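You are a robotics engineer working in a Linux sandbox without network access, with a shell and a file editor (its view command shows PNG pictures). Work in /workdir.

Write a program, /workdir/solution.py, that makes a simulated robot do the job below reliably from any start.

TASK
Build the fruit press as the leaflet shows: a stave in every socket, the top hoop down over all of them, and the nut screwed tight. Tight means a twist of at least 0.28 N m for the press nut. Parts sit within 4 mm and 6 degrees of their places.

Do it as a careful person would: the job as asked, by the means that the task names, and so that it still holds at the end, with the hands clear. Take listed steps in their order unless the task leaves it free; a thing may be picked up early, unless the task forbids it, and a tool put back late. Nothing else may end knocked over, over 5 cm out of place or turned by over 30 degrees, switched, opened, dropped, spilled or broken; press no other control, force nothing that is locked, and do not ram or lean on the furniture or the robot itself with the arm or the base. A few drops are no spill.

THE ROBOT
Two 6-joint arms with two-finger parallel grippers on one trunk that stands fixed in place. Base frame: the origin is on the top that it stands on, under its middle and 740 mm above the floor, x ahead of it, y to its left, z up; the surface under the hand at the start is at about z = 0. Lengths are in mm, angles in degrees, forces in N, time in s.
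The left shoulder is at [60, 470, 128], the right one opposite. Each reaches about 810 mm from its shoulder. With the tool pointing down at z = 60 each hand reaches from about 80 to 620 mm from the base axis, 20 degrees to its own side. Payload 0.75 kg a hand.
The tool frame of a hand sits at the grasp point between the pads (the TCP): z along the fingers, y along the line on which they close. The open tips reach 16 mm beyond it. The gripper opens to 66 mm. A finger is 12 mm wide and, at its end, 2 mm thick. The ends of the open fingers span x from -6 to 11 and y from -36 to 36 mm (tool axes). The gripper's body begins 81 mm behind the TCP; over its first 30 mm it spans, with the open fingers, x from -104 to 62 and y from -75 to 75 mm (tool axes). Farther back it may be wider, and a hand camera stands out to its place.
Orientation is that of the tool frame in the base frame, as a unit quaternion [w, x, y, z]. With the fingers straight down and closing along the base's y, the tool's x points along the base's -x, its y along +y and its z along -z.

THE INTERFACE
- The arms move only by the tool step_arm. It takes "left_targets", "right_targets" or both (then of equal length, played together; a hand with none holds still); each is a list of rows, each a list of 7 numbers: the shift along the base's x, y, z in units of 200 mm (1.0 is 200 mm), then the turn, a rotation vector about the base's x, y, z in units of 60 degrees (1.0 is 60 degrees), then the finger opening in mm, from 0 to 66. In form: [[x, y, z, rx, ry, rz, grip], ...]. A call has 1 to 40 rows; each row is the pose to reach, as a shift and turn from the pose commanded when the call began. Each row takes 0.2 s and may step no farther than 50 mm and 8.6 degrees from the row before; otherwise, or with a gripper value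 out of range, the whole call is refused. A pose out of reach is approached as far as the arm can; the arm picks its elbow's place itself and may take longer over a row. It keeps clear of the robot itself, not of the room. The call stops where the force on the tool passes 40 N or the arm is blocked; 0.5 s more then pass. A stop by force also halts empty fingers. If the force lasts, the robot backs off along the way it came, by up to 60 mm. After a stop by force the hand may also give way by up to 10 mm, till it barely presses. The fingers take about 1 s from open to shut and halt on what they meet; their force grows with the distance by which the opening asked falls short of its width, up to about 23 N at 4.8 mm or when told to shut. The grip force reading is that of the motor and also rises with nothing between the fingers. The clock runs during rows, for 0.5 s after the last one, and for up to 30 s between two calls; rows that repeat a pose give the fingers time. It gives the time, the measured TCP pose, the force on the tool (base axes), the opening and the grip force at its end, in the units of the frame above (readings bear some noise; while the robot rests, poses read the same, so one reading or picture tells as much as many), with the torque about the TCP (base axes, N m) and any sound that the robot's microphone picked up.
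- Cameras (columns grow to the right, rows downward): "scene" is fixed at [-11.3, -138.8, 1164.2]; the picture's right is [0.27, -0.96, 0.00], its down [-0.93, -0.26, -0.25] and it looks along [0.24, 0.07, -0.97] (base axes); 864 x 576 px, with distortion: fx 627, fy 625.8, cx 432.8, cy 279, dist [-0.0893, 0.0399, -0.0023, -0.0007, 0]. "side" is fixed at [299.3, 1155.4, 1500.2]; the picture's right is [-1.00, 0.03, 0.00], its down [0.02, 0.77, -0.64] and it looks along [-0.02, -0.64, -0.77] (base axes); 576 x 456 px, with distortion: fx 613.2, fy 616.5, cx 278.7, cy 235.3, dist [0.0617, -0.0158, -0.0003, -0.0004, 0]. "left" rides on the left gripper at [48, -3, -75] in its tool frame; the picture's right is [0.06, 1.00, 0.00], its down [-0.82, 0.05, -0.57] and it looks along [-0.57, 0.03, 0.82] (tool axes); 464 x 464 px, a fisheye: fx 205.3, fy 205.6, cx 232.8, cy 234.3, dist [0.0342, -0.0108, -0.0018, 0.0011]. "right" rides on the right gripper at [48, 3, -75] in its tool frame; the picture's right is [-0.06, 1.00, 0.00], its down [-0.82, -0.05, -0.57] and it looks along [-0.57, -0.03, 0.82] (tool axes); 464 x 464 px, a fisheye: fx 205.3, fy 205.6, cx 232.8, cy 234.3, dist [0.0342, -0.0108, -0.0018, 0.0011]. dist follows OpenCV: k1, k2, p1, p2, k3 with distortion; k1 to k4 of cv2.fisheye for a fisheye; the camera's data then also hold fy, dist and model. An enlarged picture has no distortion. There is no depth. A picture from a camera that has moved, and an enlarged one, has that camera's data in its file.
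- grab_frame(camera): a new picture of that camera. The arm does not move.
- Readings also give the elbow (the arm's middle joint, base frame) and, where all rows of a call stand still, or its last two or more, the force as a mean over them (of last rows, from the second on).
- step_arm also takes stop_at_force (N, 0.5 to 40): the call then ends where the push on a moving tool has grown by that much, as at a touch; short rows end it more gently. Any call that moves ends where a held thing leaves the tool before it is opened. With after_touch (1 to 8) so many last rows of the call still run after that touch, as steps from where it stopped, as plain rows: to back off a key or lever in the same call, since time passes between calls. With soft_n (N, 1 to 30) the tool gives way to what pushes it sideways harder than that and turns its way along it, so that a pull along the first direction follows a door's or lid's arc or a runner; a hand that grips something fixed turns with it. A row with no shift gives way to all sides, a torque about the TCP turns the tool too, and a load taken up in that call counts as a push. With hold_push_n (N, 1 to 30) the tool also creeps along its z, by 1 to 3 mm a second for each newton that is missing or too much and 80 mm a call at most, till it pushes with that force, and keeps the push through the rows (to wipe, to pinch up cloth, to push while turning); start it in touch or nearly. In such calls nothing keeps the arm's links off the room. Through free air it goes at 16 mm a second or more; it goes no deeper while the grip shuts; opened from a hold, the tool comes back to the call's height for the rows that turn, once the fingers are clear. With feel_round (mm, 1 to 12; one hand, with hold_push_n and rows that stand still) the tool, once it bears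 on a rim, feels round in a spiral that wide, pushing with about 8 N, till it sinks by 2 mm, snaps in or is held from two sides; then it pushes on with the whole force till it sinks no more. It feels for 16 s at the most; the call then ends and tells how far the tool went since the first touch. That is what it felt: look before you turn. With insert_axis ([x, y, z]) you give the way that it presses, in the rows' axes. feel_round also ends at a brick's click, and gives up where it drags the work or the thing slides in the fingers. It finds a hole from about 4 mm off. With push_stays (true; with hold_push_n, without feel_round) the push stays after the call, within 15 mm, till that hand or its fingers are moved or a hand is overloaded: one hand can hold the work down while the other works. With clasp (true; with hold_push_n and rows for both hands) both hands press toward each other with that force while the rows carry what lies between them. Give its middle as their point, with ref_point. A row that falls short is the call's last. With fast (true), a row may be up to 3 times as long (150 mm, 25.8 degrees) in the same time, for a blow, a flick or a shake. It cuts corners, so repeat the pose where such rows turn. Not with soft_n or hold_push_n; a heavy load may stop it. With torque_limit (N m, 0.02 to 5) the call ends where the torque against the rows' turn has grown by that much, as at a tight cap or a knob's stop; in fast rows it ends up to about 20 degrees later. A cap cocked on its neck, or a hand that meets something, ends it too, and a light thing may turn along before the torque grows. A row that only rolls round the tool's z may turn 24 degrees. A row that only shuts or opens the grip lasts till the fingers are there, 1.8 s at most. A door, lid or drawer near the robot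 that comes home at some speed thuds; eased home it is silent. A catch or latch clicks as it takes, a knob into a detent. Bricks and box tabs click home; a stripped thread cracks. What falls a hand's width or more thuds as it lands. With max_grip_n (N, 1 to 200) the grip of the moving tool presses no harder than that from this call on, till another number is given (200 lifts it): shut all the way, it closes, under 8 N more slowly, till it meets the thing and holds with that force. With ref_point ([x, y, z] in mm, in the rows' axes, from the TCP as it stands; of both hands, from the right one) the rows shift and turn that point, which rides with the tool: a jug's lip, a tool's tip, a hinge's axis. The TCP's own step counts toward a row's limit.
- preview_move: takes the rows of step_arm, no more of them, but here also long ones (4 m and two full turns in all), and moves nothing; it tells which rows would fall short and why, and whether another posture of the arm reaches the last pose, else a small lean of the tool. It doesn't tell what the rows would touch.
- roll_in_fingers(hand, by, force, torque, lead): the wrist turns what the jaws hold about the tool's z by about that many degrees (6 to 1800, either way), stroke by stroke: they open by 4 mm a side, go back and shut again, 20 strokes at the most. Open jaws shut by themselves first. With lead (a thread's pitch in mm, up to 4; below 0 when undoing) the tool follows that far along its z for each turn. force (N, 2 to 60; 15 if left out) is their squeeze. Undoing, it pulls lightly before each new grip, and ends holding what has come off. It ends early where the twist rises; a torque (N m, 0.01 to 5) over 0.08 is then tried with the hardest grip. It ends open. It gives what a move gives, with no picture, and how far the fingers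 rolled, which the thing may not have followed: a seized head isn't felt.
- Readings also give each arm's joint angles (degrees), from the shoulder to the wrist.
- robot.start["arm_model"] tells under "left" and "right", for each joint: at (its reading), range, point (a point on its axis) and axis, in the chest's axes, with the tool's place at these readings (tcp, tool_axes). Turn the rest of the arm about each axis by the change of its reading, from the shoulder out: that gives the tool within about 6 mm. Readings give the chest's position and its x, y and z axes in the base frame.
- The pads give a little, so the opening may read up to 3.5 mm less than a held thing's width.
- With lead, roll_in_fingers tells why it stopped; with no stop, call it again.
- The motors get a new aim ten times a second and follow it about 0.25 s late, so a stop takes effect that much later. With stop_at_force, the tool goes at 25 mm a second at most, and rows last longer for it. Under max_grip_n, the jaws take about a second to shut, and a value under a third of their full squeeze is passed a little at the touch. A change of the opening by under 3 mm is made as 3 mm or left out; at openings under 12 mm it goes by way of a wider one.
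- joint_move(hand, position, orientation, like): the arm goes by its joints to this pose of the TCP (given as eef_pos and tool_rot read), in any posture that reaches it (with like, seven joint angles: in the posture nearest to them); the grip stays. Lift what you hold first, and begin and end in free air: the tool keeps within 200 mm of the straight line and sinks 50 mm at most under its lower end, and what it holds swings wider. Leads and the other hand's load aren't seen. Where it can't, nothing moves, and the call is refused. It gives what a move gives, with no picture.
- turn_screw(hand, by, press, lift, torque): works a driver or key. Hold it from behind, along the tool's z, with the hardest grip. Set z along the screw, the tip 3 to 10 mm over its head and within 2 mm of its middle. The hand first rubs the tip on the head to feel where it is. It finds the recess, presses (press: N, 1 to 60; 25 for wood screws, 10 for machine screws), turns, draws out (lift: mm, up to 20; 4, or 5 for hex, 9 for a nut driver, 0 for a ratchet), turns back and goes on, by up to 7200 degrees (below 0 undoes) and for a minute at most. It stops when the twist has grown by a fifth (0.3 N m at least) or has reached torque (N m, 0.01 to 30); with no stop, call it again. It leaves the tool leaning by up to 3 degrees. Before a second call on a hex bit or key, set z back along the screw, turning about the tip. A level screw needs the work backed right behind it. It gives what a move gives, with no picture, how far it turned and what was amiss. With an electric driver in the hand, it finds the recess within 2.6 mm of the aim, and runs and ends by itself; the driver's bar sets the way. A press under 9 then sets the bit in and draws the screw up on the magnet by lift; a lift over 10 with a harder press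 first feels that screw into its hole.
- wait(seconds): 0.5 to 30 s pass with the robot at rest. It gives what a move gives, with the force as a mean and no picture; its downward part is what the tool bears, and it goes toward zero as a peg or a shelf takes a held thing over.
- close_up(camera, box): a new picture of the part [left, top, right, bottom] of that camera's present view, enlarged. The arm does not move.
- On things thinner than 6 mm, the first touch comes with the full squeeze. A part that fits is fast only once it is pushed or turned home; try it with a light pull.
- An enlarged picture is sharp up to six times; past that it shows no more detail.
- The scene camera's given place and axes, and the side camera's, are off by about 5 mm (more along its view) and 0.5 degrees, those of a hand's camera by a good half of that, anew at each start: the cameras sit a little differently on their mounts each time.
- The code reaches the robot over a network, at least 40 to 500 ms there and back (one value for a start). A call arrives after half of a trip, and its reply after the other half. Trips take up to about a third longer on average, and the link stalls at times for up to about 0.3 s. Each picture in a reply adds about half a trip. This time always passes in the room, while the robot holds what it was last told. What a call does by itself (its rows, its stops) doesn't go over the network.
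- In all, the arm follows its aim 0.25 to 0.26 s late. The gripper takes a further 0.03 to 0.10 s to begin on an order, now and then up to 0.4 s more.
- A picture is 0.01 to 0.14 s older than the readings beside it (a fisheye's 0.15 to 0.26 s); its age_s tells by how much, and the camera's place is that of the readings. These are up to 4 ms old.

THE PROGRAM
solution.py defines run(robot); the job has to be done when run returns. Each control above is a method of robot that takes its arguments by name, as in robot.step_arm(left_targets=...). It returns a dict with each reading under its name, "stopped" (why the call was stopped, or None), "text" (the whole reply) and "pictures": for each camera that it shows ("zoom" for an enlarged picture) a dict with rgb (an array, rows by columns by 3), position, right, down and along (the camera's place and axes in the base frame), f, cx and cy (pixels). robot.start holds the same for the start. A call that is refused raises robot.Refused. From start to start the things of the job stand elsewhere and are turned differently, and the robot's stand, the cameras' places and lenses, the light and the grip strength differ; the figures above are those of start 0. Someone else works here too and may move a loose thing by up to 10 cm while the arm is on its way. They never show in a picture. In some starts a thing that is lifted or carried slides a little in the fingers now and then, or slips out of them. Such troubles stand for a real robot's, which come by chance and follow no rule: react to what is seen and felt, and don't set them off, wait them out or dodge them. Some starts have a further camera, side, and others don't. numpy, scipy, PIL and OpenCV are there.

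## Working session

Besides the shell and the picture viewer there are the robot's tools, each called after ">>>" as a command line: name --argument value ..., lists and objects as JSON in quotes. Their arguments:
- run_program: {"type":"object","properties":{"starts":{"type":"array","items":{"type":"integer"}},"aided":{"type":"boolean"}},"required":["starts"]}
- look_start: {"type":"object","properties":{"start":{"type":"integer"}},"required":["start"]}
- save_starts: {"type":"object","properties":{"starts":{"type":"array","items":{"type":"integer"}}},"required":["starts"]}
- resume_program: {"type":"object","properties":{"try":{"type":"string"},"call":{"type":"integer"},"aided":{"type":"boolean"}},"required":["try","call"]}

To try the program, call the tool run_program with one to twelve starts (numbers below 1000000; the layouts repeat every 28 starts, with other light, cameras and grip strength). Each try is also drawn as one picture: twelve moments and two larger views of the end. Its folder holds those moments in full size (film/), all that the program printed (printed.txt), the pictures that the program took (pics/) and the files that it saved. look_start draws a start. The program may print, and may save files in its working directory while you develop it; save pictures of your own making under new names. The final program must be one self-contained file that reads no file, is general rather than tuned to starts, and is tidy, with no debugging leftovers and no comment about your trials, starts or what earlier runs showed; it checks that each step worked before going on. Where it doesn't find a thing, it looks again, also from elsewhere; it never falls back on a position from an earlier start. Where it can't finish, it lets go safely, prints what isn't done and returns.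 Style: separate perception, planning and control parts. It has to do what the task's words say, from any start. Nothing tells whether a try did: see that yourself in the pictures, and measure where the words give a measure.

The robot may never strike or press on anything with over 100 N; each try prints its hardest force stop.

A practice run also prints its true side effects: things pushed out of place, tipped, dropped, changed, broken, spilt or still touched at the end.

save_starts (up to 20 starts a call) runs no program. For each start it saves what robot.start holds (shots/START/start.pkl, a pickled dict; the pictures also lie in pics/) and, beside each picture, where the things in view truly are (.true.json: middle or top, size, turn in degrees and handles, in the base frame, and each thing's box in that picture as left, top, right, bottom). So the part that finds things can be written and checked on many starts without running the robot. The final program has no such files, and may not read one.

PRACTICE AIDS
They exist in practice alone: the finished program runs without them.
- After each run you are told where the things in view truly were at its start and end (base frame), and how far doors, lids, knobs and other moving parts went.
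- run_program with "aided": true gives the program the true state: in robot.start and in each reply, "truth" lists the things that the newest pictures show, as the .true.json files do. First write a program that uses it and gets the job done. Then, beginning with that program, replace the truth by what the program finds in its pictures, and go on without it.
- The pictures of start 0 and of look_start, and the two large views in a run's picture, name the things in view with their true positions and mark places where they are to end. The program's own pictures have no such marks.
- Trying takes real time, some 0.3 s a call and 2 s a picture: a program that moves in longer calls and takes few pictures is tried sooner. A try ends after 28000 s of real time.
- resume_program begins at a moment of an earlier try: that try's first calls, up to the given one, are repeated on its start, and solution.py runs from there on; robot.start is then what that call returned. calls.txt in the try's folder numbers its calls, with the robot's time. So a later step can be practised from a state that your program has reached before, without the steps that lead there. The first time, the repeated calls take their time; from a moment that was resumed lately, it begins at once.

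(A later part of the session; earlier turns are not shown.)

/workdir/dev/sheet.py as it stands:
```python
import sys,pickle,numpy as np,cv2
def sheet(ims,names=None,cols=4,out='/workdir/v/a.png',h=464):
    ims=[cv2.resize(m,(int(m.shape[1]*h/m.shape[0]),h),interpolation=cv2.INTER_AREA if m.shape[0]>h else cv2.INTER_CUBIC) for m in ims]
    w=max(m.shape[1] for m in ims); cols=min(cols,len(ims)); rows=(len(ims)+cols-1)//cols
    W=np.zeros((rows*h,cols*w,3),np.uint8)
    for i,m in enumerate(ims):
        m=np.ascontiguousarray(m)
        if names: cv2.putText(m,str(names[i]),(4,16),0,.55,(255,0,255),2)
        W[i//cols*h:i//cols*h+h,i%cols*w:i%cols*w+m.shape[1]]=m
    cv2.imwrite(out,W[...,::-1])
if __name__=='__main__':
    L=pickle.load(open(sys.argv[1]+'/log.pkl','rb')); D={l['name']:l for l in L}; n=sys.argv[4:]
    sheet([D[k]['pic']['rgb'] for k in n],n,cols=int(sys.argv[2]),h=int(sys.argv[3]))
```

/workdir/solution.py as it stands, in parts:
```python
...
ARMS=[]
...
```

>>> run_program --starts '[0]'

```text
start 0: the program ran to its end; ended at 56 s after 42 calls; force stops 0; side effects: none; picture: runs/005_start0/film.png
truly, at the start (base frame, mm): strainer disc middle [209.0, -312.0, 8.0], turned 72.0 degrees; lower hoop middle [566.0, 356.0, 10.0], turned -77.0 degrees; top hoop middle [383.0, -408.0, 10.0], turned 129.0 degrees; oak stave middle [266.0, 167.0, 61.0], turned 6.0 degrees; oak stave middle [311.0, 171.0, 61.0], turned 6.0 degrees; oak stave middle [356.0, 176.0, 61.0], turned 6.0 degrees; oak stave middle [401.0, 180.0, 61.0], turned 6.0 degrees; oak stave middle [446.0, 185.0, 61.0], turned 6.0 degrees; oak stave middle [197.0, 261.0, 61.0], turned -3.0 degrees; oak stave middle [242.0, 258.0, 61.0], turned -3.0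 degrees; oak stave middle [287.0, 256.0, 61.0], turned -3.0 degrees; oak stave middle [331.0, 254.0, 61.0], turned -3.0 degrees; oak stave middle [376.0, 251.0, 61.0], turned -3.0 degrees; press plate middle [133.0, -102.0, 13.0], turned 142.0 degrees; press block middle [136.0, 21.0, 20.0], turned -13.0 degrees; press block middle [462.0, -159.0, 20.0], turned -115.0 degrees
truly, at the end (base frame, mm): strainer disc middle [209.0, -312.0, 8.0], turned 72.0 degrees; lower hoop middle [566.0, 356.0, 10.0], turned -77.0 degrees; top hoop middle [383.0, -408.0, 10.0], turned 129.0 degrees; oak stave middle [266.0, 167.0, 61.0], turned 6.0 degrees; oak stave middle [311.0, 171.0, 61.0], turned 6.0 degrees; oak stave middle [356.0, 176.0, 61.0], turned 6.0 degrees; oak stave middle [401.0, 180.0, 61.0], turned 6.0 degrees; oak stave middle [446.0, 185.0, 61.0], turned 6.0 degrees; oak stave middle [197.0, 261.0, 61.0], turned -3.0 degrees; oak stave middle [242.0, 258.0, 61.0], turned -3.0 degrees; oak stave middle [287.0, 256.0, 61.0], turned -3.0 degrees; oak stave middle [331.0, 254.0, 61.0], turned -3.0 degrees; oak stave middle [376.0, 251.0, 61.0], turned -3.0 degrees; press plate middle [133.0, -102.0, 13.0], turned 142.0 degrees; press block middle [136.0, 21.0, 20.0], turned -13.0 degrees; press block middle [462.0, -159.0, 20.0], turned -115.0 degrees
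left t 2.5 cmd [330 330 300] err [-2.7  1.   0.8] [-0.2  0.3  0.2] F [-6.   4.3 -3.5] w 66.1 None []
left t 7.2 cmd [420 250 250] err [-1.4 -0.4  2.8] [ 0.   0.9 -0.6] F [-3.1 -3.4  7.7] w 66.1 None []
left t 11.7 cmd [420 250 250] err [-1.2  1.5  1.9] [ 1.9 -1.3 -0.6] F [-1.4  1.   6.5] w 66.1 None []
left t 13.7 cmd [260 300 300] err [141.6 -42.1 -56.7] [-34.7 -48.8   7.5] F [ 2.6 -4.4 -8.9] w 66.1 None ["left hand out of reach, approached as far as the arm can: row 2 (row 2: the arm can't take that pose from this posture; short by 10.0 mm and 4.0 degrees)"]
left t 15.8 cmd [290  60 260] err [107.7 192.  -15.5] [-35.5 -33.2  26.1] F [ 1.9 -3.8 -8.7] w 66.1 None ['left hand out of reach, approached as far as the arm can: row 1 (row 1: joint 4, 6 at its end (1 is at the shoulder); short by 19.0 mm and 4.0 degrees)']
left t 19.1 cmd [280  70 250] err [116.3 180.6  -5. ] [-11.6 -62.4 -23.5] F [ 2.1 -4.1 -9.1] w 66.1 None ['left hand out of reach, approached as far as the arm can: row 1 (row 1: joint 4, 6 at its end (1 is at the shoulder); short by 21.0 mm and 7.0 degrees)']
left t 25.7 cmd [330  50 250] err [2.1 2.2 8.8] [-2.8  2.9 -0.9] F [-10.9  15.9 -10.6] w 66.1 None []
left t 29.9 cmd [260  90 190] err [ 24.4 -10.3  14. ] [  4.   -1.3 -13.3] F [  8.5 -13.6   3.5] w 66.1 None ['left hand out of reach, approached as far as the arm can: row 6 (row 6: joint 4 at its end (1 is at the shoulder); short by 16.0 mm and 7.0 degrees)']
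left t 34.9 cmd [250 100 200] err [1.4 0.7 3.8] [-0.7 -0.1  0.2] F [  6.1 -10.8   2. ] w 66.1 None []
left t 38.4 cmd [260 300 300] err [  -9.1 -199.   -96.3] [-40.1 -31.3 -20.7] F [ 4.9 -9.2 -0.2] w 66.1 None ['left hand out of reach, approached as far as the arm can: row 1 (row 1: joint 4, 6 at its end (1 is at the shoulder); short by 28.0 mm and 7.0 degrees)']
right t 41.1 cmd [ 250 -250  300] err [-2.8 -2.2 -2.5] [-0.5  0.2 -0.2] F [-6.2 -9.  -9.1] w 66.1 None []
right t 44.2 cmd [290 -60 260] err [-1.7 -3.5 -6.1] [-0.5  0.3 -0.3] F [ -7.1 -13.8  -7.1] w 66.1 None []
right t 49.2 cmd [ 260 -120  150] err [-1.8  0.2 -8. ] [-0.8  0.4  0.3] F [ 6.7 12.9 -1.1] w 66.1 None []
right t 53.6 cmd [ 240 -160   90] err [-1.7  0.4  2.5] [ 0.5 -0.4  0.1] F [3.2 2.  9.9] w 66.1 None []
```

```bash
cd /workdir; d=$(ls -d runs/* | tail -1); python3 dev/sheet.py $d 2 576 grip_a grip_b base_side base_scene
```

```text
(no output)
```

View /workdir/v/a.png

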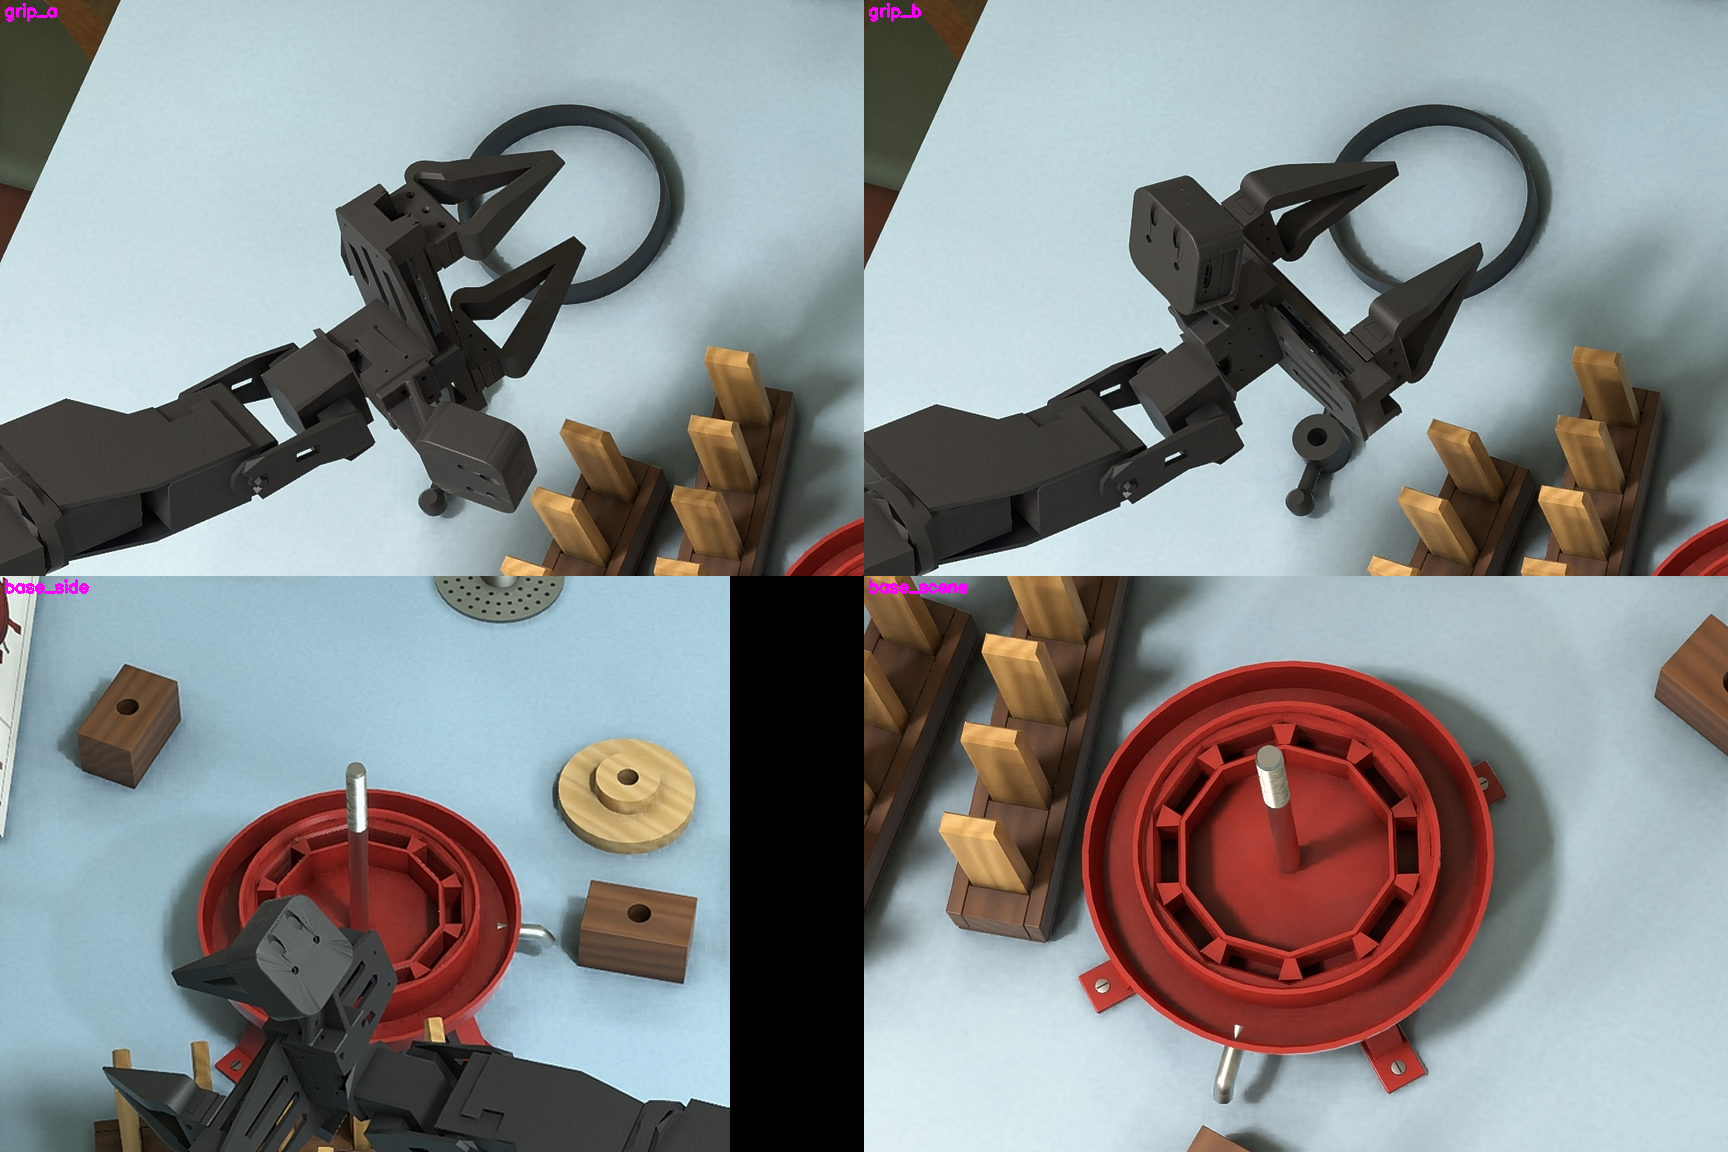

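```bash
cd /workdir; d=$(ls -d runs/* | tail -1); python3 dev/sheet.py $d 4 464 L2z L3z L4 L4z R5z R6z R6zz R7z
```

```text
(no output)
```

View /workdir/v/a.png

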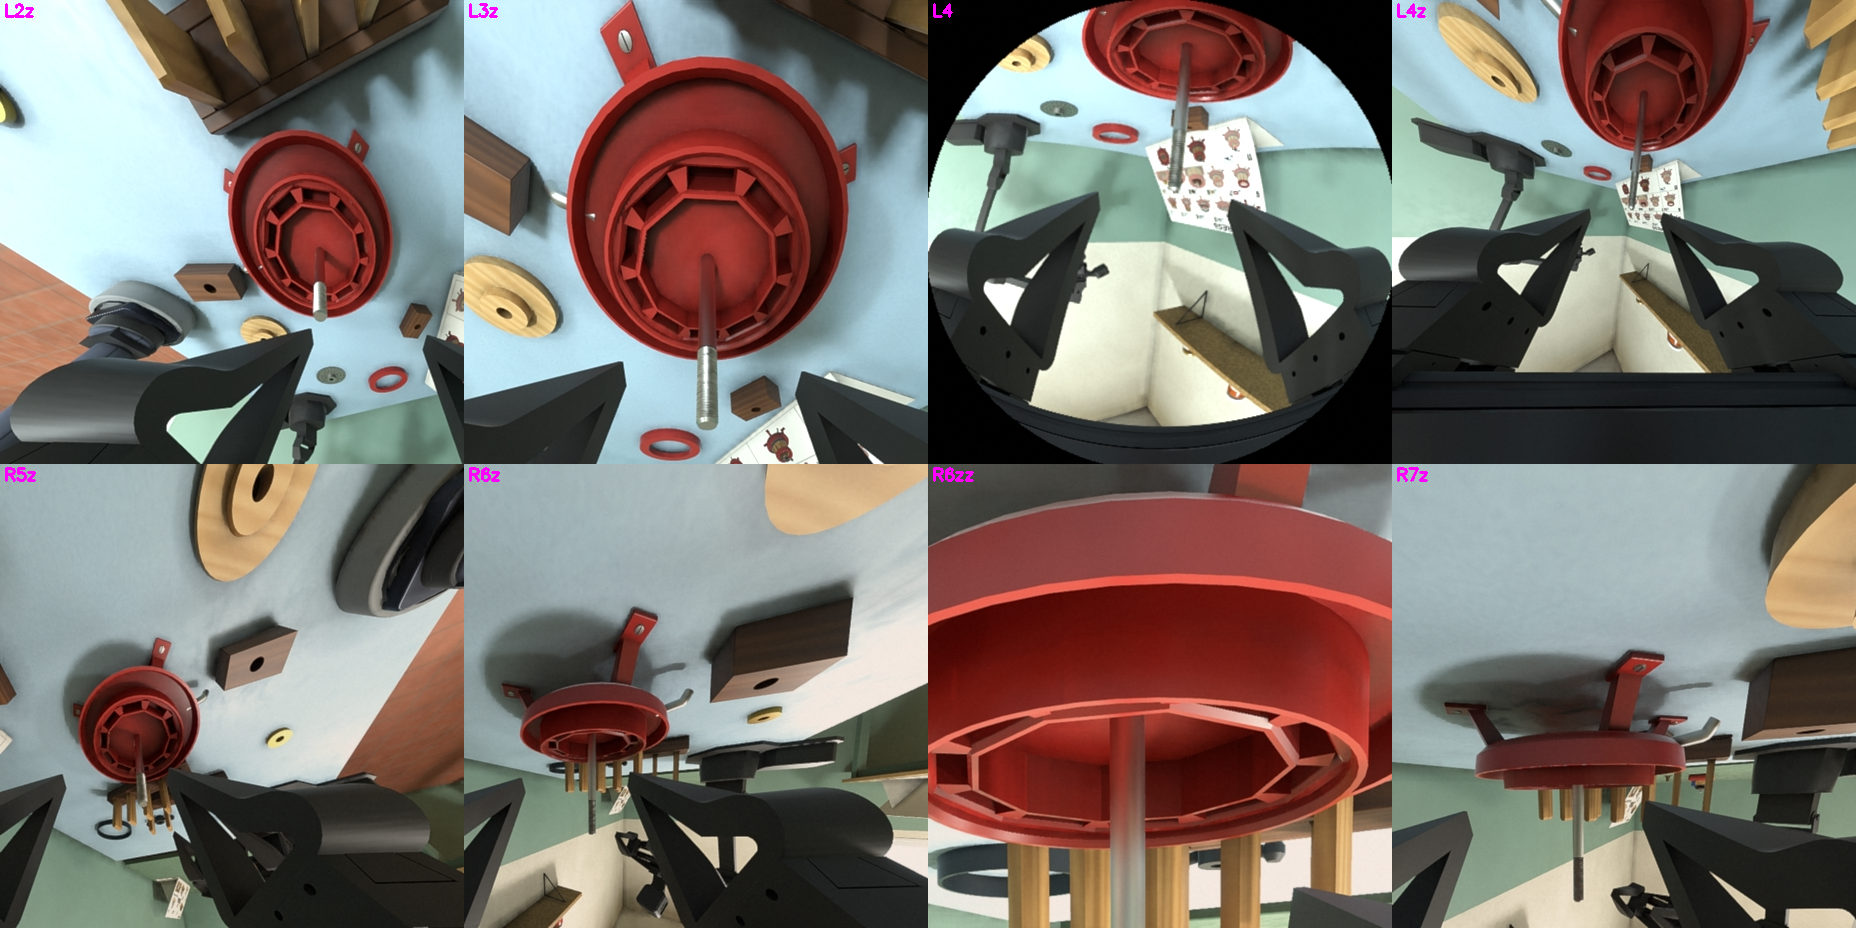

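```bash
cd /workdir; cat > dev/vis0.py <<'E'
import numpy as np, cv2, pickle
from scipy.spatial.transform import Rotation as Rot
from scipy.optimize import least_squares
class View:
    def __init__(s,p):
        s.rgb=p['rgb']; M=np.array([p['right'],p['down'],p['along']],float); u,_,vt=np.linalg.svd(M); s.R=u@vt
        s.C=np.array(p['position'],float); s.f=np.array([p['f'],p.get('fy',p['f'])]); s.c=np.array([p['cx'],p['cy']]); s.model=p.get('model'); s.dist=p.get('dist')
    def pix(s,c):
        if s.model=='fisheye':
            r=np.hypot(c[...,0],c[...,1])+1e-9; t=np.arctan2(r,c[...,2]); k=s.dist; t2=t*t
            xy=c[...,:2]*(t*(1+t2*(k[0]+t2*(k[1]+t2*(k[2]+t2*k[3]))))/r)[...,None]
        else:
            xy=c[...,:2]/np.maximum(c[...,2:],1e-3)
            if s.model=='radial':
                k1,k2,p1,p2,k3=s.dist; x,y=xy[...,0],xy[...,1]; r2=x*x+y*y; g=1+r2*(k1+r2*(k2+r2*k3))
                xy=np.stack([x*g+2*p1*x*y+p2*(r2+2*x*x),y*g+p1*(r2+2*y*y)+2*p2*x*y],-1)
        return xy*s.f+s.c
    def proj(s,X): return s.pix((np.asarray(X,float)-s.C)@s.R.T)
    def ray(s,u):
        xy=(np.asarray(u,float)-s.c)/s.f; assert s.model is None
        d=np.concatenate([xy,np.ones(xy.shape[:-1]+(1,))],-1)@s.R; return d/np.linalg.norm(d,axis=-1,keepdims=True)
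    def onz(s,u,z):
        d=s.ray(u); return s.C+d*((z-s.C[2])/d[...,2])[...,None]
def tri(vs,us):
    A=np.zeros((3,3));b=np.zeros(3)
    for v,u in zip(vs,us):
        d=v.ray(u);P=np.eye(3)-np.outer(d,d);A+=P;b+=P@v.C
    return np.linalg.solve(A,b)
def load(d): return {l['name']:l for l in pickle.load(open(d+'/log.pkl','rb'))}
E
python3 - <<'E'
import sys; sys.path.insert(0,'dev')
from vis0 import *
D=load('runs/005_start0'); a=View(D['base_scene']['pic']); b=View(D['base_side']['pic']); k=456/576
top=tri([a,b],[(405,181),(356*k,193*k)]); print(top)
print('screw',tri([a,b],[(238,411),(236*k,490*k)]))
print('spout in',tri([a,b],[(374,455),(502*k,350*k)]))
for nm,s,t in [('R6z',0,0)]: pass
import cv2
cv2.imwrite('v/a.png',cv2.resize(a.rgb[130:430,270:570,::-1],None,fx=4,fy=4,interpolation=cv2.INTER_CUBIC))
E
```

```text
[310.72680165  23.73067595 180.57854012]
screw [316.48683506  98.38157557 -44.7897638 ]
spout in [221.73890134  23.11459079  25.21157075]
```

View /workdir/v/a.png

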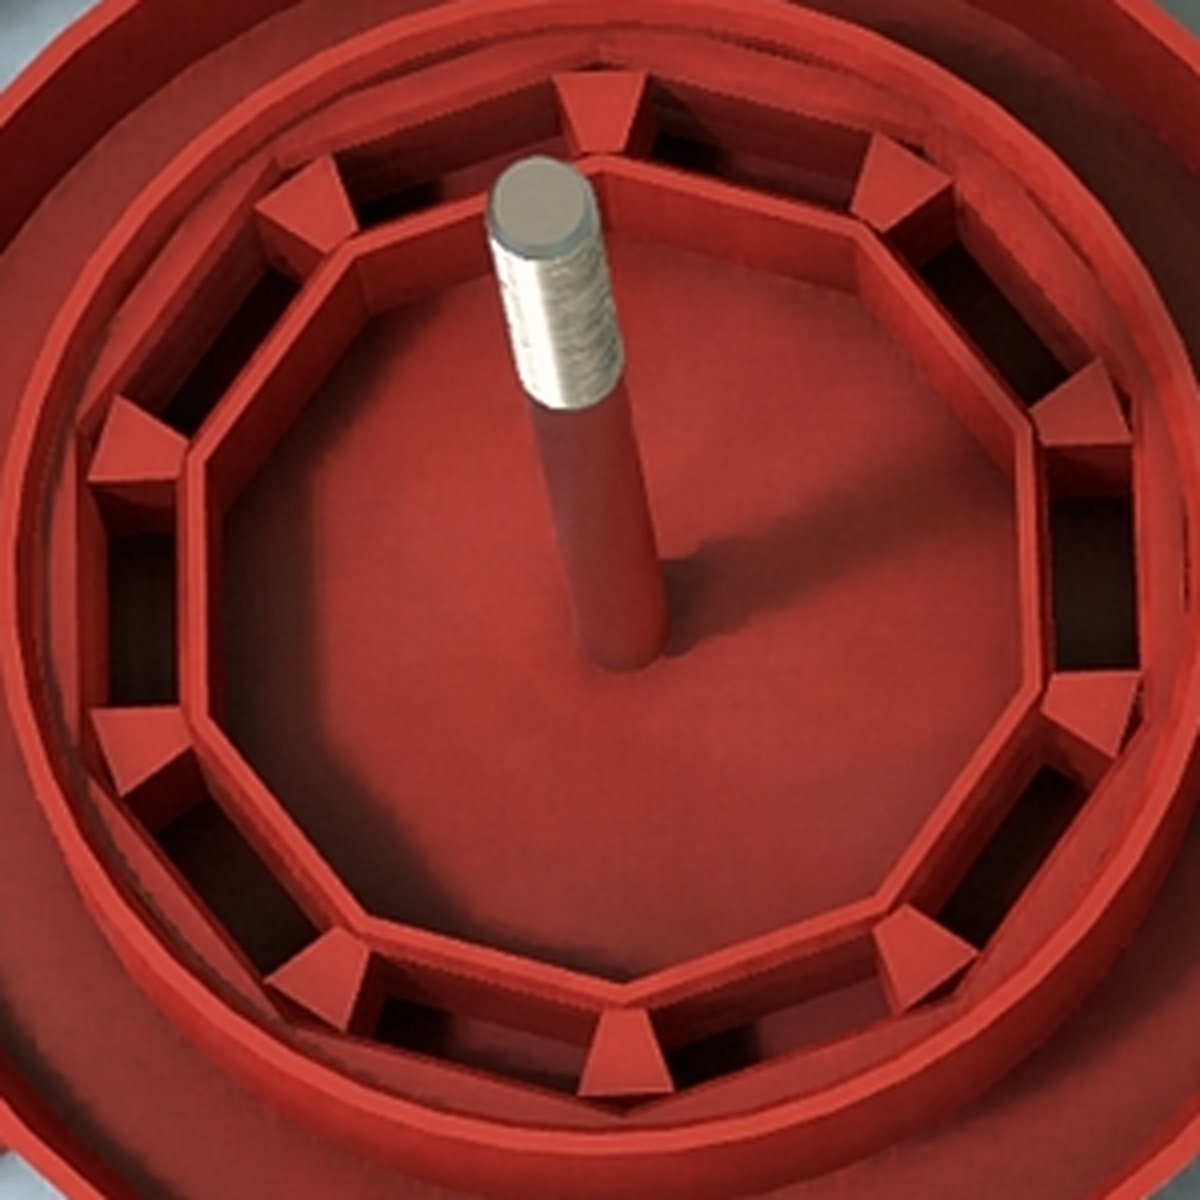

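```bash
cd /workdir; python3 - <<'E'
import sys; sys.path.insert(0,'dev')
from vis0 import *
np.set_printoptions(precision=1,suppress=True)
D=load('runs/005_start0'); a=View(D['base_scene']['pic']); b=View(D['base_side']['pic']); k=456/576
P=lambda *u: (np.array(u,float).reshape(-1,2)+.5)/4-.5+[270,130]
c=np.array([310.7,23.7])
def zof(u):
    zs=np.arange(-20,200,.1); e=[np.linalg.norm(a.onz(u,z).mean(0)[:2]-c) for z in zs]; i=np.argmin(e); return zs[i],e[i]
print('top',zof(P(541,202)),'foot',zof(P(622,632)))
dec=P(603,172,858,236,1017,432,1022,690,876,905,625,985,368,918,208,712,205,461,358,252)
z,e=zof(dec); X=a.onz(dec,z); print('dec',z,e,np.linalg.norm(X[:,:2]-c,axis=1),np.degrees(np.arctan2(*(X[:,:2]-c).T[::-1]))%36)
do=P(553,73,650,73,875,133,952,180,1100,357,1131,444,1140,673,1118,758,978,958,903,1010,673,1092,580,1095,345,1030,266,983,122,797,93,711,90,480,118,396,256,208,332,155)
z,e=zof(do); X=a.onz(do,z); print('divo',z,e,np.linalg.norm(X[:,:2]-c,axis=1), np.linalg.norm(X[1::2]-np.roll(X[::2],-1,0),axis=1))
di=P(583,153,624,153,855,208,887,232,1030,410,1040,446,1050,674,1041,712,905,906,874,928,643,1008,607,1009,371,950,338,926,192,747,178,709,178,479,189,442,325,254,358,229)
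X=a.onz(di,z); print('divi',np.linalg.norm(X[:,:2]-c,axis=1), np.linalg.norm(X[1::2]-np.roll(X[::2],-1,0),axis=1))
for nm,u in [('rim',[(219,280),(631,280),(425,85),(425,477)]),('collar',[(269,275),(577,275),(423,125),(423,418)])]:
    u=np.array(u,float); z,e=zof(u); print(nm,z,e,np.linalg.norm(a.onz(u,z)[:,:2]-c,axis=1))
print('screws',a.onz(np.array([(238,411),(534,492),(620,208.)]),4)[:,:2]-c, 'spout',a.onz(np.array([(359,523),(374,455.)]),20)[:,:2]-c)
E
```

```text
top (np.float64(183.0000000000029), np.float64(0.397220844747724)) foot (np.float64(26.40000000000066), np.float64(0.5195760103012429))
dec 50.000000000000995 0.8532211773733469 [52.  53.1 53.1 52.7 53.2 51.8 51.7 51.2 51.5 52. ] [17.2 17.2 18.  17.7 18.3 19.1 18.8 17.7 17.4 16.7]
divo 48.90000000000097 0.7671298760871743 [65.8 65.5 65.9 66.2 66.4 66.1 66.1 66.3 66.1 65.6 65.4 65.2 64.8 65.3
 64.8 64.6 64.7 64.7 64.9 64.8] [29.  29.4 29.3 30.3 29.4 29.6 29.5 29.5 29.3 29.1]
divi [55.  54.9 56.3 55.9 55.8 55.3 55.4 55.6 55.3 55.1 54.5 54.4 54.7 54.4
 54.6 54.6 54.2 54.4 54.7 54.9] [29.4 29.1 29.2 29.4 29.5 29.5 29.  29.4 29.2 29.3]
rim 41.10000000000087 1.2824121870771128 [ 99.9 102.4 101.8  99.7]
collar 51.60000000000102 0.8824275483456904 [74.1 75.8 76.4 73.1]
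screws [[-80.8  74.3]
 [-80.2 -79.6]
 [ 74.6 -80.9]] spout [[-121.7   -2.9]
 [ -87.1   -0. ]]
```

```bash
cd /workdir
cat > dev/x1.py <<'E'
import numpy as np, time, pickle, cv2
from scipy.spatial.transform import Rotation as Rot
SH={'left':np.array([60,470,128.]),'right':np.array([60,-470,128.])}
DOWN=np.diag([-1.,1,-1])
def rv(v): return Rot.from_rotvec(v,degrees=True).as_matrix()
def rz(a): return rv([0,0,a])
def ry(a): return rv([0,a,0])
def rx(a): return rv([a,0,0])
def q2R(q): return Rot.from_quat([q[1],q[2],q[3],q[0]]).as_matrix()
def vec(R): return Rot.from_matrix(R).as_rotvec(degrees=True)
def ori(hand,p,tilt=0,roll=0):
    d=np.array(p)-SH[hand]; az=np.degrees(np.arctan2(d[1],d[0]))
    return rz(az)@ry(-tilt)@rz(roll)@DOWN
LO=np.array([-175,-104,2,-175,-105,-175.]);HI=np.array([175,70,178,175,126,175.])
def fk(h,q):
    R=rz(q[0])@ry(q[1]); p=SH[h]+R@[60,0,300]; R=R@ry(q[2]); p=p+R@[0,0,300]; R=R@rz(q[3])@ry(q[4])@rz(q[5]); return p+R[:,2]*199.7,R
def ik(h,p,R):
    w=np.array(p)-R[:,2]*199.7-SH[h]; az=np.degrees(np.arctan2(w[1],w[0])); r=np.hypot(w[0],w[1]); d=np.hypot(r,w[2]); a=np.hypot(60,300)
    c=(d*d-a*a-9e4)/(600*a)
    if abs(c)>1: return None
    e=np.arccos(c); up=np.degrees(np.arctan2(r,w[2])-np.arctan2(300*np.sin(e),a+300*np.cos(e))); off=np.degrees(np.arctan(.2))
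    q2=up-off; q3=np.degrees(e)+off
    M=(rz(az)@ry(q2+q3)).T@R
    return np.array([az,q2,q3,np.degrees(np.arctan2(M[1,2],M[0,2])),np.degrees(np.arccos(np.clip(M[2,2],-1,1))),np.degrees(np.arctan2(M[2,1],-M[2,0]))])
def ok(q,m=3): return q is not None and np.all(q>LO+m) and np.all(q<HI-m) and q[2]>22 and abs(q[3])<85
def qread(h,r):
    q=np.array(r[h+'_joint angles'])[[0,1,3,4,5,6]]; return q*([-1,1,1,-1,1,-1] if h=='left' else 1)
LOG=[];ARMS=[]
np.set_printoptions(precision=2,suppress=True,linewidth=200)
class Arm:
    def __init__(s,robot,hand):
        s.robot=robot; s.h=hand; s.read(robot.start); s.cp=s.p.copy(); s.cR=s.R.copy(); s.g=66; ARMS.append(s)
    def read(s,r):
        s.r=r; s.p=np.array(r[s.h+'_eef_pos'],float); s.R=q2R(r[s.h+'_tool_rot']); s.q=qread(s.h,r); s.F=np.array(r[s.h+'_contact_force']); s.w=r[s.h+'_grip_width']
    def play(s,poses,g=None,quiet=False,**k):
        s.g=s.g if g is None else g
        while poses:
            part,poses=poses[:40],poses[40:]
            rows=[list((p-s.cp)/200)+list(vec(R@s.cR.T)/60)+[s.g] for p,R in part]
            r=s.robot.step_arm(**{s.h+'_targets':rows},**k); s.read(r); s.cp,s.cR=part[-1]
            extra=[l for l in r['text'].split('\n') if not l.startswith(('left_','right_','chest','clock')) and 'allow a turn' not in l]
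            if not quiet or extra: s.show(r['stopped'],extra)
            if r['stopped'] or any('reach' in e for e in extra): s.cp=s.p.copy(); s.cR=s.R.copy(); break
        return r
    def show(s,*a):
        print(s.h[0],'t',s.r['clock'],'p',s.p,'err',s.p-s.cp,vec(s.R@s.cR.T).round(1),'dq',(ik(s.h,s.p,s.R)-ik(s.h,s.cp,s.cR)),'F',s.F,'w',s.w,*[x for x in a if x])
    def wait(s,t,quiet=False):
        s.read(s.robot.wait(seconds=t))
        if not quiet: s.show('wait')
    def go(s,p,R=None,g=None,step=35,hold=0,**k):
        R=s.cR if R is None else R; p=np.array(p,float)
        d=p-s.cp; v=vec(R@s.cR.T); n=int(max(np.linalg.norm(d)/step,np.linalg.norm(v)/7))+1
        return s.play([(s.cp+d*f,rv(v*f)@s.cR) for f in np.minimum(1,np.arange(1,n+hold+1)/n)],g,**k)
    def jgo(s,p,R,g=None,hold=0,**k):
        q0=ik(s.h,s.cp,s.cR); q1=ik(s.h,p,R); assert ok(q1,2),q1
        P=[fk(s.h,q0+(q1-q0)*f) for f in np.linspace(0,1,21)]
        n=int(20*max(max(np.linalg.norm(a[0]-b[0])/42,np.linalg.norm(vec(a[1]@b[1].T))/8) for a,b in zip(P,P[1:])))+1
        return s.play([fk(s.h,q0+(q1-q0)*f) for f in np.minimum(1,np.arange(1,n+hold+1)/n)],g,**k)
def snap(robot,cam,name,box=None):
    r=robot.close_up(camera=cam,box=box) if box else robot.grab_frame(camera=cam)
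    p=r['pictures']['zoom' if box else cam]
    LOG.append(dict(name=name,cam=cam,pic=p,read={k:v for k,v in r.items() if k not in('pictures','text')},arms={a.h:(a.p,a.R,a.q,a.cp,a.cR,a.w) for a in ARMS}))
    return p
def save(): pickle.dump(LOG,open('log.pkl','wb'))
def proj(p,X):
    c=(np.array(X,float)-p['position'])@np.array([p['right'],p['down'],p['along']]).T
    x,y=c[0]/c[2],c[1]/c[2]
    if p.get('model')=='fisheye':
        r=np.hypot(c[0],c[1]); t=np.arctan2(r,c[2]); x,y=c[0]/r*t*(1+.03*t*t),c[1]/r*t*(1+.03*t*t)
    return np.array([p['f']*x+p['cx'],p['f']*y+p['cy']])
def boxat(p,X,w):
    u=proj(p,X); H,W=p['rgb'].shape[:2]; u=np.clip(u,w,[W-w,H-w]); return [int(u[0]-w),int(u[1]-w),int(u[0]+w),int(u[1]+w)]
def findbase(p):
    im=p['rgb'].astype(float); m=((im[...,0]>1.7*im[...,1])&(im[...,0]>1.6*im[...,2])&(im[...,0]>25)).astype(np.uint8)
    M=np.array([p['right'],p['down'],p['along']]); xs,ys=np.meshgrid(np.arange(150,500,2.),np.arange(-200,250,2.))
    c=(np.stack([xs,ys,0*xs+41],-1)-p['position'])@M.T; xy=c[...,:2]/c[...,2:]; r2=(xy**2).sum(-1,keepdims=True); xy=xy*(1+p['dist'][0]*r2+p['dist'][1]*r2*r2)
    o=cv2.remap(m,(xy[...,0]*p['f']+p['cx']).astype('f4'),(xy[...,1]*p['fy']+p['cy']).astype('f4'),0).astype('f4')
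    k=np.hypot(*np.mgrid[-51:52,-51:52])<51; s=cv2.filter2D(o,-1,k.astype('f4'),borderType=0); i=np.unravel_index(s.argmax(),s.shape); return np.array([xs[i],ys[i]])
E
cat dev/x1.py > solution.py; cat >> solution.py <<'E'
def run(robot):
    L=Arm(robot,'left'); R=Arm(robot,'right'); S=robot.start['pictures']
    for A in (L,R): print(A.q,ik(A.h,A.p,A.R),fk(A.h,A.q)[0]-A.p)
    park={'left':[330,470,300],'right':[330,-470,300]}
    for A in (L,R): A.jgo(park[A.h],ori(A.h,park[A.h],5),quiet=True)
    B=np.r_[findbase(snap(robot,'scene','scene')),45]; print('base',B)
    snap(robot,'scene','base_scene',boxat(S['scene'],B,75))
    rng=np.random.default_rng(1)
    for A in (L,R):
        n=0
        while n<16:
            az=np.arctan2(*(B-SH[A.h])[1::-1]); 
            p=B+rz(np.degrees(az))@[rng.uniform(-130,50),rng.uniform(-80,80),0]; p[2]=rng.uniform(215,300)
            Rm=ori(A.h,p,rng.uniform(-10,30),rng.uniform(-100,100)); Rm=rv(rng.normal(0,5,3))@Rm
            if not ok(ik(A.h,p,Rm),6): continue
            c=Rm.T@(B-p)-[48,0,-75]
            if c@[-.57,0,.82]/np.linalg.norm(c)<np.cos(np.radians(42)): continue
            A.jgo(p,Rm,hold=2,quiet=n>2)
            if n<3:
                for t in (.5,1,2,4): A.wait(t)
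            else: A.wait(1,True)
            snap(robot,A.h,'%s%d'%(A.h[0],n)); n+=1
        for d in ([1,0,0],[1,0,0],[1,0,0],[1,0,0],[-1,0,0],[-1,0,0],[-1,0,0],[-1,0,0],[0,0,-2],[0,0,-2],[0,0,-2],[0,0,2],[0,0,2],[0,0,2]):
            if A is L: A.go(A.cp+d,hold=3)
        A.jgo(park[A.h],ori(A.h,park[A.h],5),quiet=True)
    save()
E
```

```text
(no output)
```

>>> run_program --starts '[0,1]'

```text
start 0: the program ran to its end; ended at 283 s after 134 calls; force stops 0; side effects: none; picture: runs/006_start0/film.png
truly, at the start (base frame, mm): strainer disc middle [209.0, -312.0, 8.0], turned 72.0 degrees; lower hoop middle [566.0, 356.0, 10.0], turned -77.0 degrees; top hoop middle [383.0, -408.0, 10.0], turned 129.0 degrees; oak stave middle [266.0, 167.0, 61.0], turned 6.0 degrees; oak stave middle [311.0, 171.0, 61.0], turned 6.0 degrees; oak stave middle [356.0, 176.0, 61.0], turned 6.0 degrees; oak stave middle [401.0, 180.0, 61.0], turned 6.0 degrees; oak stave middle [446.0, 185.0, 61.0], turned 6.0 degrees; oak stave middle [197.0, 261.0, 61.0], turned -3.0 degrees; oak stave middle [242.0, 258.0, 61.0], turned -3.0 degrees; oak stave middle [287.0, 256.0, 61.0], turned -3.0 degrees; oak stave middle [331.0, 254.0, 61.0], turned -3.0 degrees; oak stave middle [376.0, 251.0, 61.0], turned -3.0 degrees; press plate middle [133.0, -102.0, 13.0], turned 142.0 degrees; press block middle [136.0, 21.0, 20.0], turned -13.0 degrees; press block middle [462.0, -159.0, 20.0], turned -115.0 degrees
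truly, at the end (base frame, mm): strainer disc middle [209.0, -312.0, 8.0], turned 72.0 degrees; lower hoop middle [566.0, 356.0, 10.0], turned -77.0 degrees; top hoop middle [383.0, -408.0, 10.0], turned 129.0 degrees; oak stave middle [266.0, 167.0, 61.0], turned 6.0 degrees; oak stave middle [311.0, 171.0, 61.0], turned 6.0 degrees; oak stave middle [356.0, 176.0, 61.0], turned 6.0 degrees; oak stave middle [401.0, 180.0, 61.0], turned 6.0 degrees; oak stave middle [446.0, 185.0, 61.0], turned 6.0 degrees; oak stave middle [197.0, 261.0, 61.0], turned -3.0 degrees; oak stave middle [242.0, 258.0, 61.0], turned -3.0 degrees; oak stave middle [287.0, 256.0, 61.0], turned -3.0 degrees; oak stave middle [331.0, 254.0, 61.0], turned -3.0 degrees; oak stave middle [376.0, 251.0, 61.0], turned -3.0 degrees; press plate middle [133.0, -102.0, 13.0], turned 142.0 degrees; press block middle [136.0, 21.0, 20.0], turned -13.0 degrees; press block middle [462.0, -159.0, 20.0], turned -115.0 degrees
6 -9.5] w 66.1
l t 146.6 p [249.9 -21.  239.8] err [  0.45  -1.69 -11.18] [ 0.9  0.7 -0.2] dq [ 0.14  0.68  0.94 -0.42 -0.55  0.08] F [-4.2 12.8 -9.6] w 66.1
l t 148.4 p [249.4 -20.6 244.1] err [-0.05 -1.29 -8.88] [ 0.8  0.6 -0.2] dq [ 0.1   0.52  0.78 -0.43 -0.38  0.07] F [ -4.5  16.  -10.3] w 66.1
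r t 157.4 p [241.1 -12.3 260.2] err [-1.97 -3.88 -6.24] [-0.6  0.7 -0.1] dq [-0.12 -0.55  1.83  0.44 -0.43  0.09] F [ -4.6 -15.   -8.6] w 66.1
r t 158.8 p [241.2 -12.  260.6] err [-1.87 -3.58 -5.84] [-0.5  0.7 -0.1] dq [-0.11 -0.55  1.78  0.41 -0.48  0.1 ] F [ -4.9 -14.7  -7.2] w 66.1 wait
r t 160.8 p [241.4 -11.1 261. ] err [-1.67 -2.68 -5.44] [-0.5  0.7 -0.1] dq [-0.09 -0.33  1.37  0.4  -0.3   0.12] F [ -4.2 -12.6  -6.2] w 66.1 wait
r t 163.7 p [241.4 -10.7 261.3] err [-1.67 -2.28 -5.14] [-0.4  0.6 -0.2] dq [-0.06 -0.33  1.35  0.35 -0.4   0.22] F [ -3.5 -10.7  -4.3] w 66.1 wait
r t 168.7 p [241.3 -10.3 261.3] err [-1.77 -1.88 -5.14] [-0.4  0.6 -0. ] dq [-0.04 -0.26  1.23  0.37 -0.36  0.08] F [-1.3 -7.3 -2.5] w 66.1 wait
r t 171.4 p [329.9 -79.6 285.6] err [ -4.12   2.8  -11.24] [-0.6  1.3  0.1] dq [ 0.31  0.32  1.52  0.69 -0.59  0.43] F [ -7.6 -10.8 -11.2] w 66.1
r t 172.9 p [330.1 -79.7 286.1] err [ -3.92   2.7  -10.74] [-0.6  1.3  0.1] dq [ 0.28  0.36  1.36  0.69 -0.47  0.4 ] F [ -6.3  -7.7 -10.5] w 66.1 wait
r t 174.8 p [330.6 -79.7 286.8] err [ -3.42   2.7  -10.04] [-0.6  1.2  0.1] dq [ 0.28  0.38  1.22  0.58 -0.45  0.38] F [-5.7 -7.2 -7.5] w 66.1 wait
r t 177.7 p [330.6 -79.6 287.3] err [-3.42  2.8  -9.54] [-0.5  1.3 -0.1] dq [ 0.25  0.43  1.05  0.68 -0.34  0.51] F [-3.2 -3.9 -4.3] w 66.1 wait
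r t 182.6 p [330.7 -79.9 288. ] err [-3.32  2.5  -8.84] [-0.5  1.1 -0.1] dq [ 0.27  0.33  1.08  0.56 -0.38  0.52] F [-2.1 -2.9 -3.4] w 66.1 wait
r t 186.0 p [243.6 -49.7 260.7] err [ 0.29 -0.55 -2.8 ] [-0.4  0.9 -0.6] dq [-0.37  0.38 -0.03  0.79  0.38  0.52] F [ -6.6 -17.9 -10.1] w 66.1
r t 187.5 p [243.5 -49.6 260.7] err [ 0.19 -0.45 -2.8 ] [-0.4  0.9 -0.6] dq [-0.36  0.4  -0.06  0.79  0.4   0.53] F [ -6.1 -15.4  -9.1] w 66.1 wait
r t 189.4 p [243.4 -49.5 260.8] err [ 0.09 -0.35 -2.7 ] [-0.4  0.9 -0.5] dq [-0.34  0.43 -0.13  0.79  0.44  0.44] F [ -5.2 -13.3  -8. ] w 66.1 wait
r t 192.4 p [243.3 -49.3 260.8] err [-0.01 -0.15 -2.7 ] [-0.4  0.9 -0.5] dq [-0.32  0.48 -0.21  0.79  0.47  0.46] F [ -4.  -10.9  -5.2] w 66.1 wait
r t 197.4 p [242.8 -48.9 260.7] err [-0.51  0.25 -2.8 ] [-0.4  0.9 -0.5] dq [-0.25  0.52 -0.27  0.8   0.48  0.54] F [-3.  -8.9 -3.2] w 66.1 wait

start 1: the program ran to its end; ended at 263 s after 134 calls; force stops 0; side effects: none; picture: runs/006_start1/film.png
truly, at the start (base frame, mm): strainer disc middle [133.0, -128.0, 8.0], turned -63.0 degrees; lower hoop middle [544.0, 293.0, 10.0], turned -90.0 degrees; top hoop middle [380.0, -345.0, 10.0], turned 117.0 degrees; oak stave middle [109.0, 88.0, 61.0], turned 33.0 degrees; oak stave middle [147.0, 113.0, 61.0], turned 33.0 degrees; oak stave middle [185.0, 137.0, 61.0], turned 33.0 degrees; oak stave middle [223.0, 161.0, 61.0], turned 33.0 degrees; oak stave middle [261.0, 186.0, 61.0], turned 33.0 degrees; oak stave middle [208.0, 268.0, 61.0], turned 2.0 degrees; oak stave middle [253.0, 269.0, 61.0], turned 2.0 degrees; oak stave middle [298.0, 271.0, 61.0], turned 2.0 degrees; oak stave middle [343.0, 272.0, 61.0], turned 2.0 degrees; oak stave middle [388.0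, 274.0, 61.0], turned 2.0 degrees; press plate middle [462.0, 34.0, 13.0], turned 125.0 degrees; press block middle [63.0, -275.0, 20.0], turned -137.0 degrees; press block middle [354.0, -144.0, 20.0], turned -71.0 degrees
truly, at the end (base frame, mm): strainer disc middle [133.0, -128.0, 8.0], turned -63.0 degrees; lower hoop middle [544.0, 293.0, 10.0], turned -90.0 degrees; top hoop middle [380.0, -345.0, 10.0], turned 117.0 degrees; oak stave middle [109.0, 88.0, 61.0], turned 33.0 degrees; oak stave middle [147.0, 113.0, 61.0], turned 33.0 degrees; oak stave middle [185.0, 137.0, 61.0], turned 33.0 degrees; oak stave middle [223.0, 161.0, 61.0], turned 33.0 degrees; oak stave middle [261.0, 186.0, 61.0], turned 33.0 degrees; oak stave middle [208.0, 268.0, 61.0], turned 2.0 degrees; oak stave middle [253.0, 269.0, 61.0], turned 2.0 degrees; oak stave middle [298.0, 271.0, 61.0], turned 2.0 degrees; oak stave middle [343.0, 272.0, 61.0], turned 2.0 degrees; oak stave middle [388.0, 274.0, 61.0], turned 2.0 degrees; press plate middle [462.0, 34.0, 13.0], turned 125.0 degrees; press block middle [63.0, -275.0, 20.0], turned -137.0 degrees; press block middle [354.0, -144.0, 20.0], turned -71.0 degrees
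-1.44  0.05] F [ 1.8 -2.8 -1.8] w 66.0
l t 135.1 p [246.9 -21.  236.2] err [ -0.41  -1.9  -14.78] [ 1.   0.5 -0.4] dq [-0.02  0.1   2.72 -0.29 -1.76 -0.01] F [-3.1 10.4 -7.7] w 66.0
l t 136.8 p [246.5 -20.2 242.9] err [ -0.81  -1.1  -10.08] [ 0.6  0.4 -0.1] dq [-0.03 -0.13  2.21 -0.3  -1.33 -0.2 ] F [ -6.1  20.4 -13.6] w 66.0
r t 145.4 p [241.3 -10.7 261.8] err [ 0.12 -2.06 -4.64] [-0.6  0.7  0.1] dq [-0.34  0.05  0.65  0.61  0.12 -0.36] F [ -5.7 -15.1  -7.5] w 66.0
r t 146.7 p [241.3 -10.4 262. ] err [ 0.12 -1.76 -4.44] [-0.4  0.8  0.1] dq [-0.36  0.01  0.69  0.7  -0.02 -0.39] F [ -4.7 -12.7  -5.7] w 66.0 wait
r t 148.5 p [241.1 -10.4 262.2] err [-0.08 -1.76 -4.24] [-0.5  0.7  0.1] dq [-0.29  0.02  0.63  0.56  0.06 -0.31] F [ -4.1 -12.1  -4.9] w 66.0 wait
r t 151.4 p [241.2 -10.  262.4] err [ 0.02 -1.36 -4.04] [-0.3  0.7  0.1] dq [-0.32  0.    0.65  0.65 -0.09 -0.27] F [-3.3 -9.  -3.6] w 66.0 wait
r t 156.2 p [241.2  -9.4 262.5] err [ 0.02 -0.76 -3.94] [-0.3  0.7  0.1] dq [-0.29  0.13  0.44  0.64 -0.01 -0.25] F [-2.7 -6.9 -1.9] w 66.0 wait
r t 158.5 p [329.1 -78.9 286. ] err [ -3.26   3.43 -10.84] [-1.   1.3  0.1] dq [0.37 0.9  0.54 0.44 0.17 0.45] F [ -6.7  -8.9 -10.7] w 66.0
r t 159.9 p [329.3 -78.9 286.5] err [ -3.06   3.43 -10.34] [-1.   1.3  0.1] dq [0.35 0.96 0.35 0.45 0.29 0.43] F [-5.5 -7.6 -8.9] w 66.0 wait
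r t 161.7 p [329.3 -78.8 286.8] err [ -3.06   3.53 -10.04] [-1.   1.2  0. ] dq [0.41 0.9  0.4  0.32 0.2  0.47] F [-4.2 -5.9 -7.6] w 66.0 wait
r t 164.5 p [329.3 -78.6 287.6] err [-3.06  3.73 -9.24] [-0.8  1.2  0.1] dq [0.38 0.9  0.27 0.44 0.22 0.45] F [-3.1 -3.8 -5.8] w 66.0 wait
r t 169.3 p [329.8 -78.8 288.5] err [-2.56  3.53 -8.34] [-0.9  1.1  0. ] dq [ 0.36  0.99 -0.04  0.33  0.44  0.41] F [-0.8 -1.3 -2. ] w 66.0 wait
r t 172.4 p [242.5 -50.2 262.8] err [ 0.96 -0.83 -0.7 ] [-0.7  0.8 -0.7] dq [-0.35  0.83 -1.19  0.51  1.28  0.51] F [ -9.8 -24.6 -14.3] w 66.0
r t 173.7 p [242.5 -50.  263. ] err [ 0.96 -0.63 -0.5 ] [-0.5  0.8 -0.7] dq [-0.4   0.81 -1.21  0.65  1.23  0.52] F [-10.3 -21.9 -13.4] w 66.0 wait
r t 175.6 p [242.4 -49.8 263.1] err [ 0.86 -0.43 -0.4 ] [-0.5  0.8 -0.7] dq [-0.38  0.87 -1.34  0.65  1.29  0.54] F [ -7.4 -18.3 -10.8] w 66.0 wait
r t 178.4 p [241.9 -49.2 263.4] err [ 0.36  0.17 -0.1 ] [-0.6  0.7 -0.7] dq [-0.25  1.01 -1.62  0.54  1.42  0.63] F [ -6.6 -15.6  -8.4] w 66.0 wait
r t 183.3 p [241.8 -48.9 263.3] err [ 0.26  0.47 -0.2 ] [-0.6  0.7 -0.7] dq [-0.22  1.08 -1.72  0.55  1.45  0.66] F [ -4.9 -11.2  -5.5] w 66.0 wait
```

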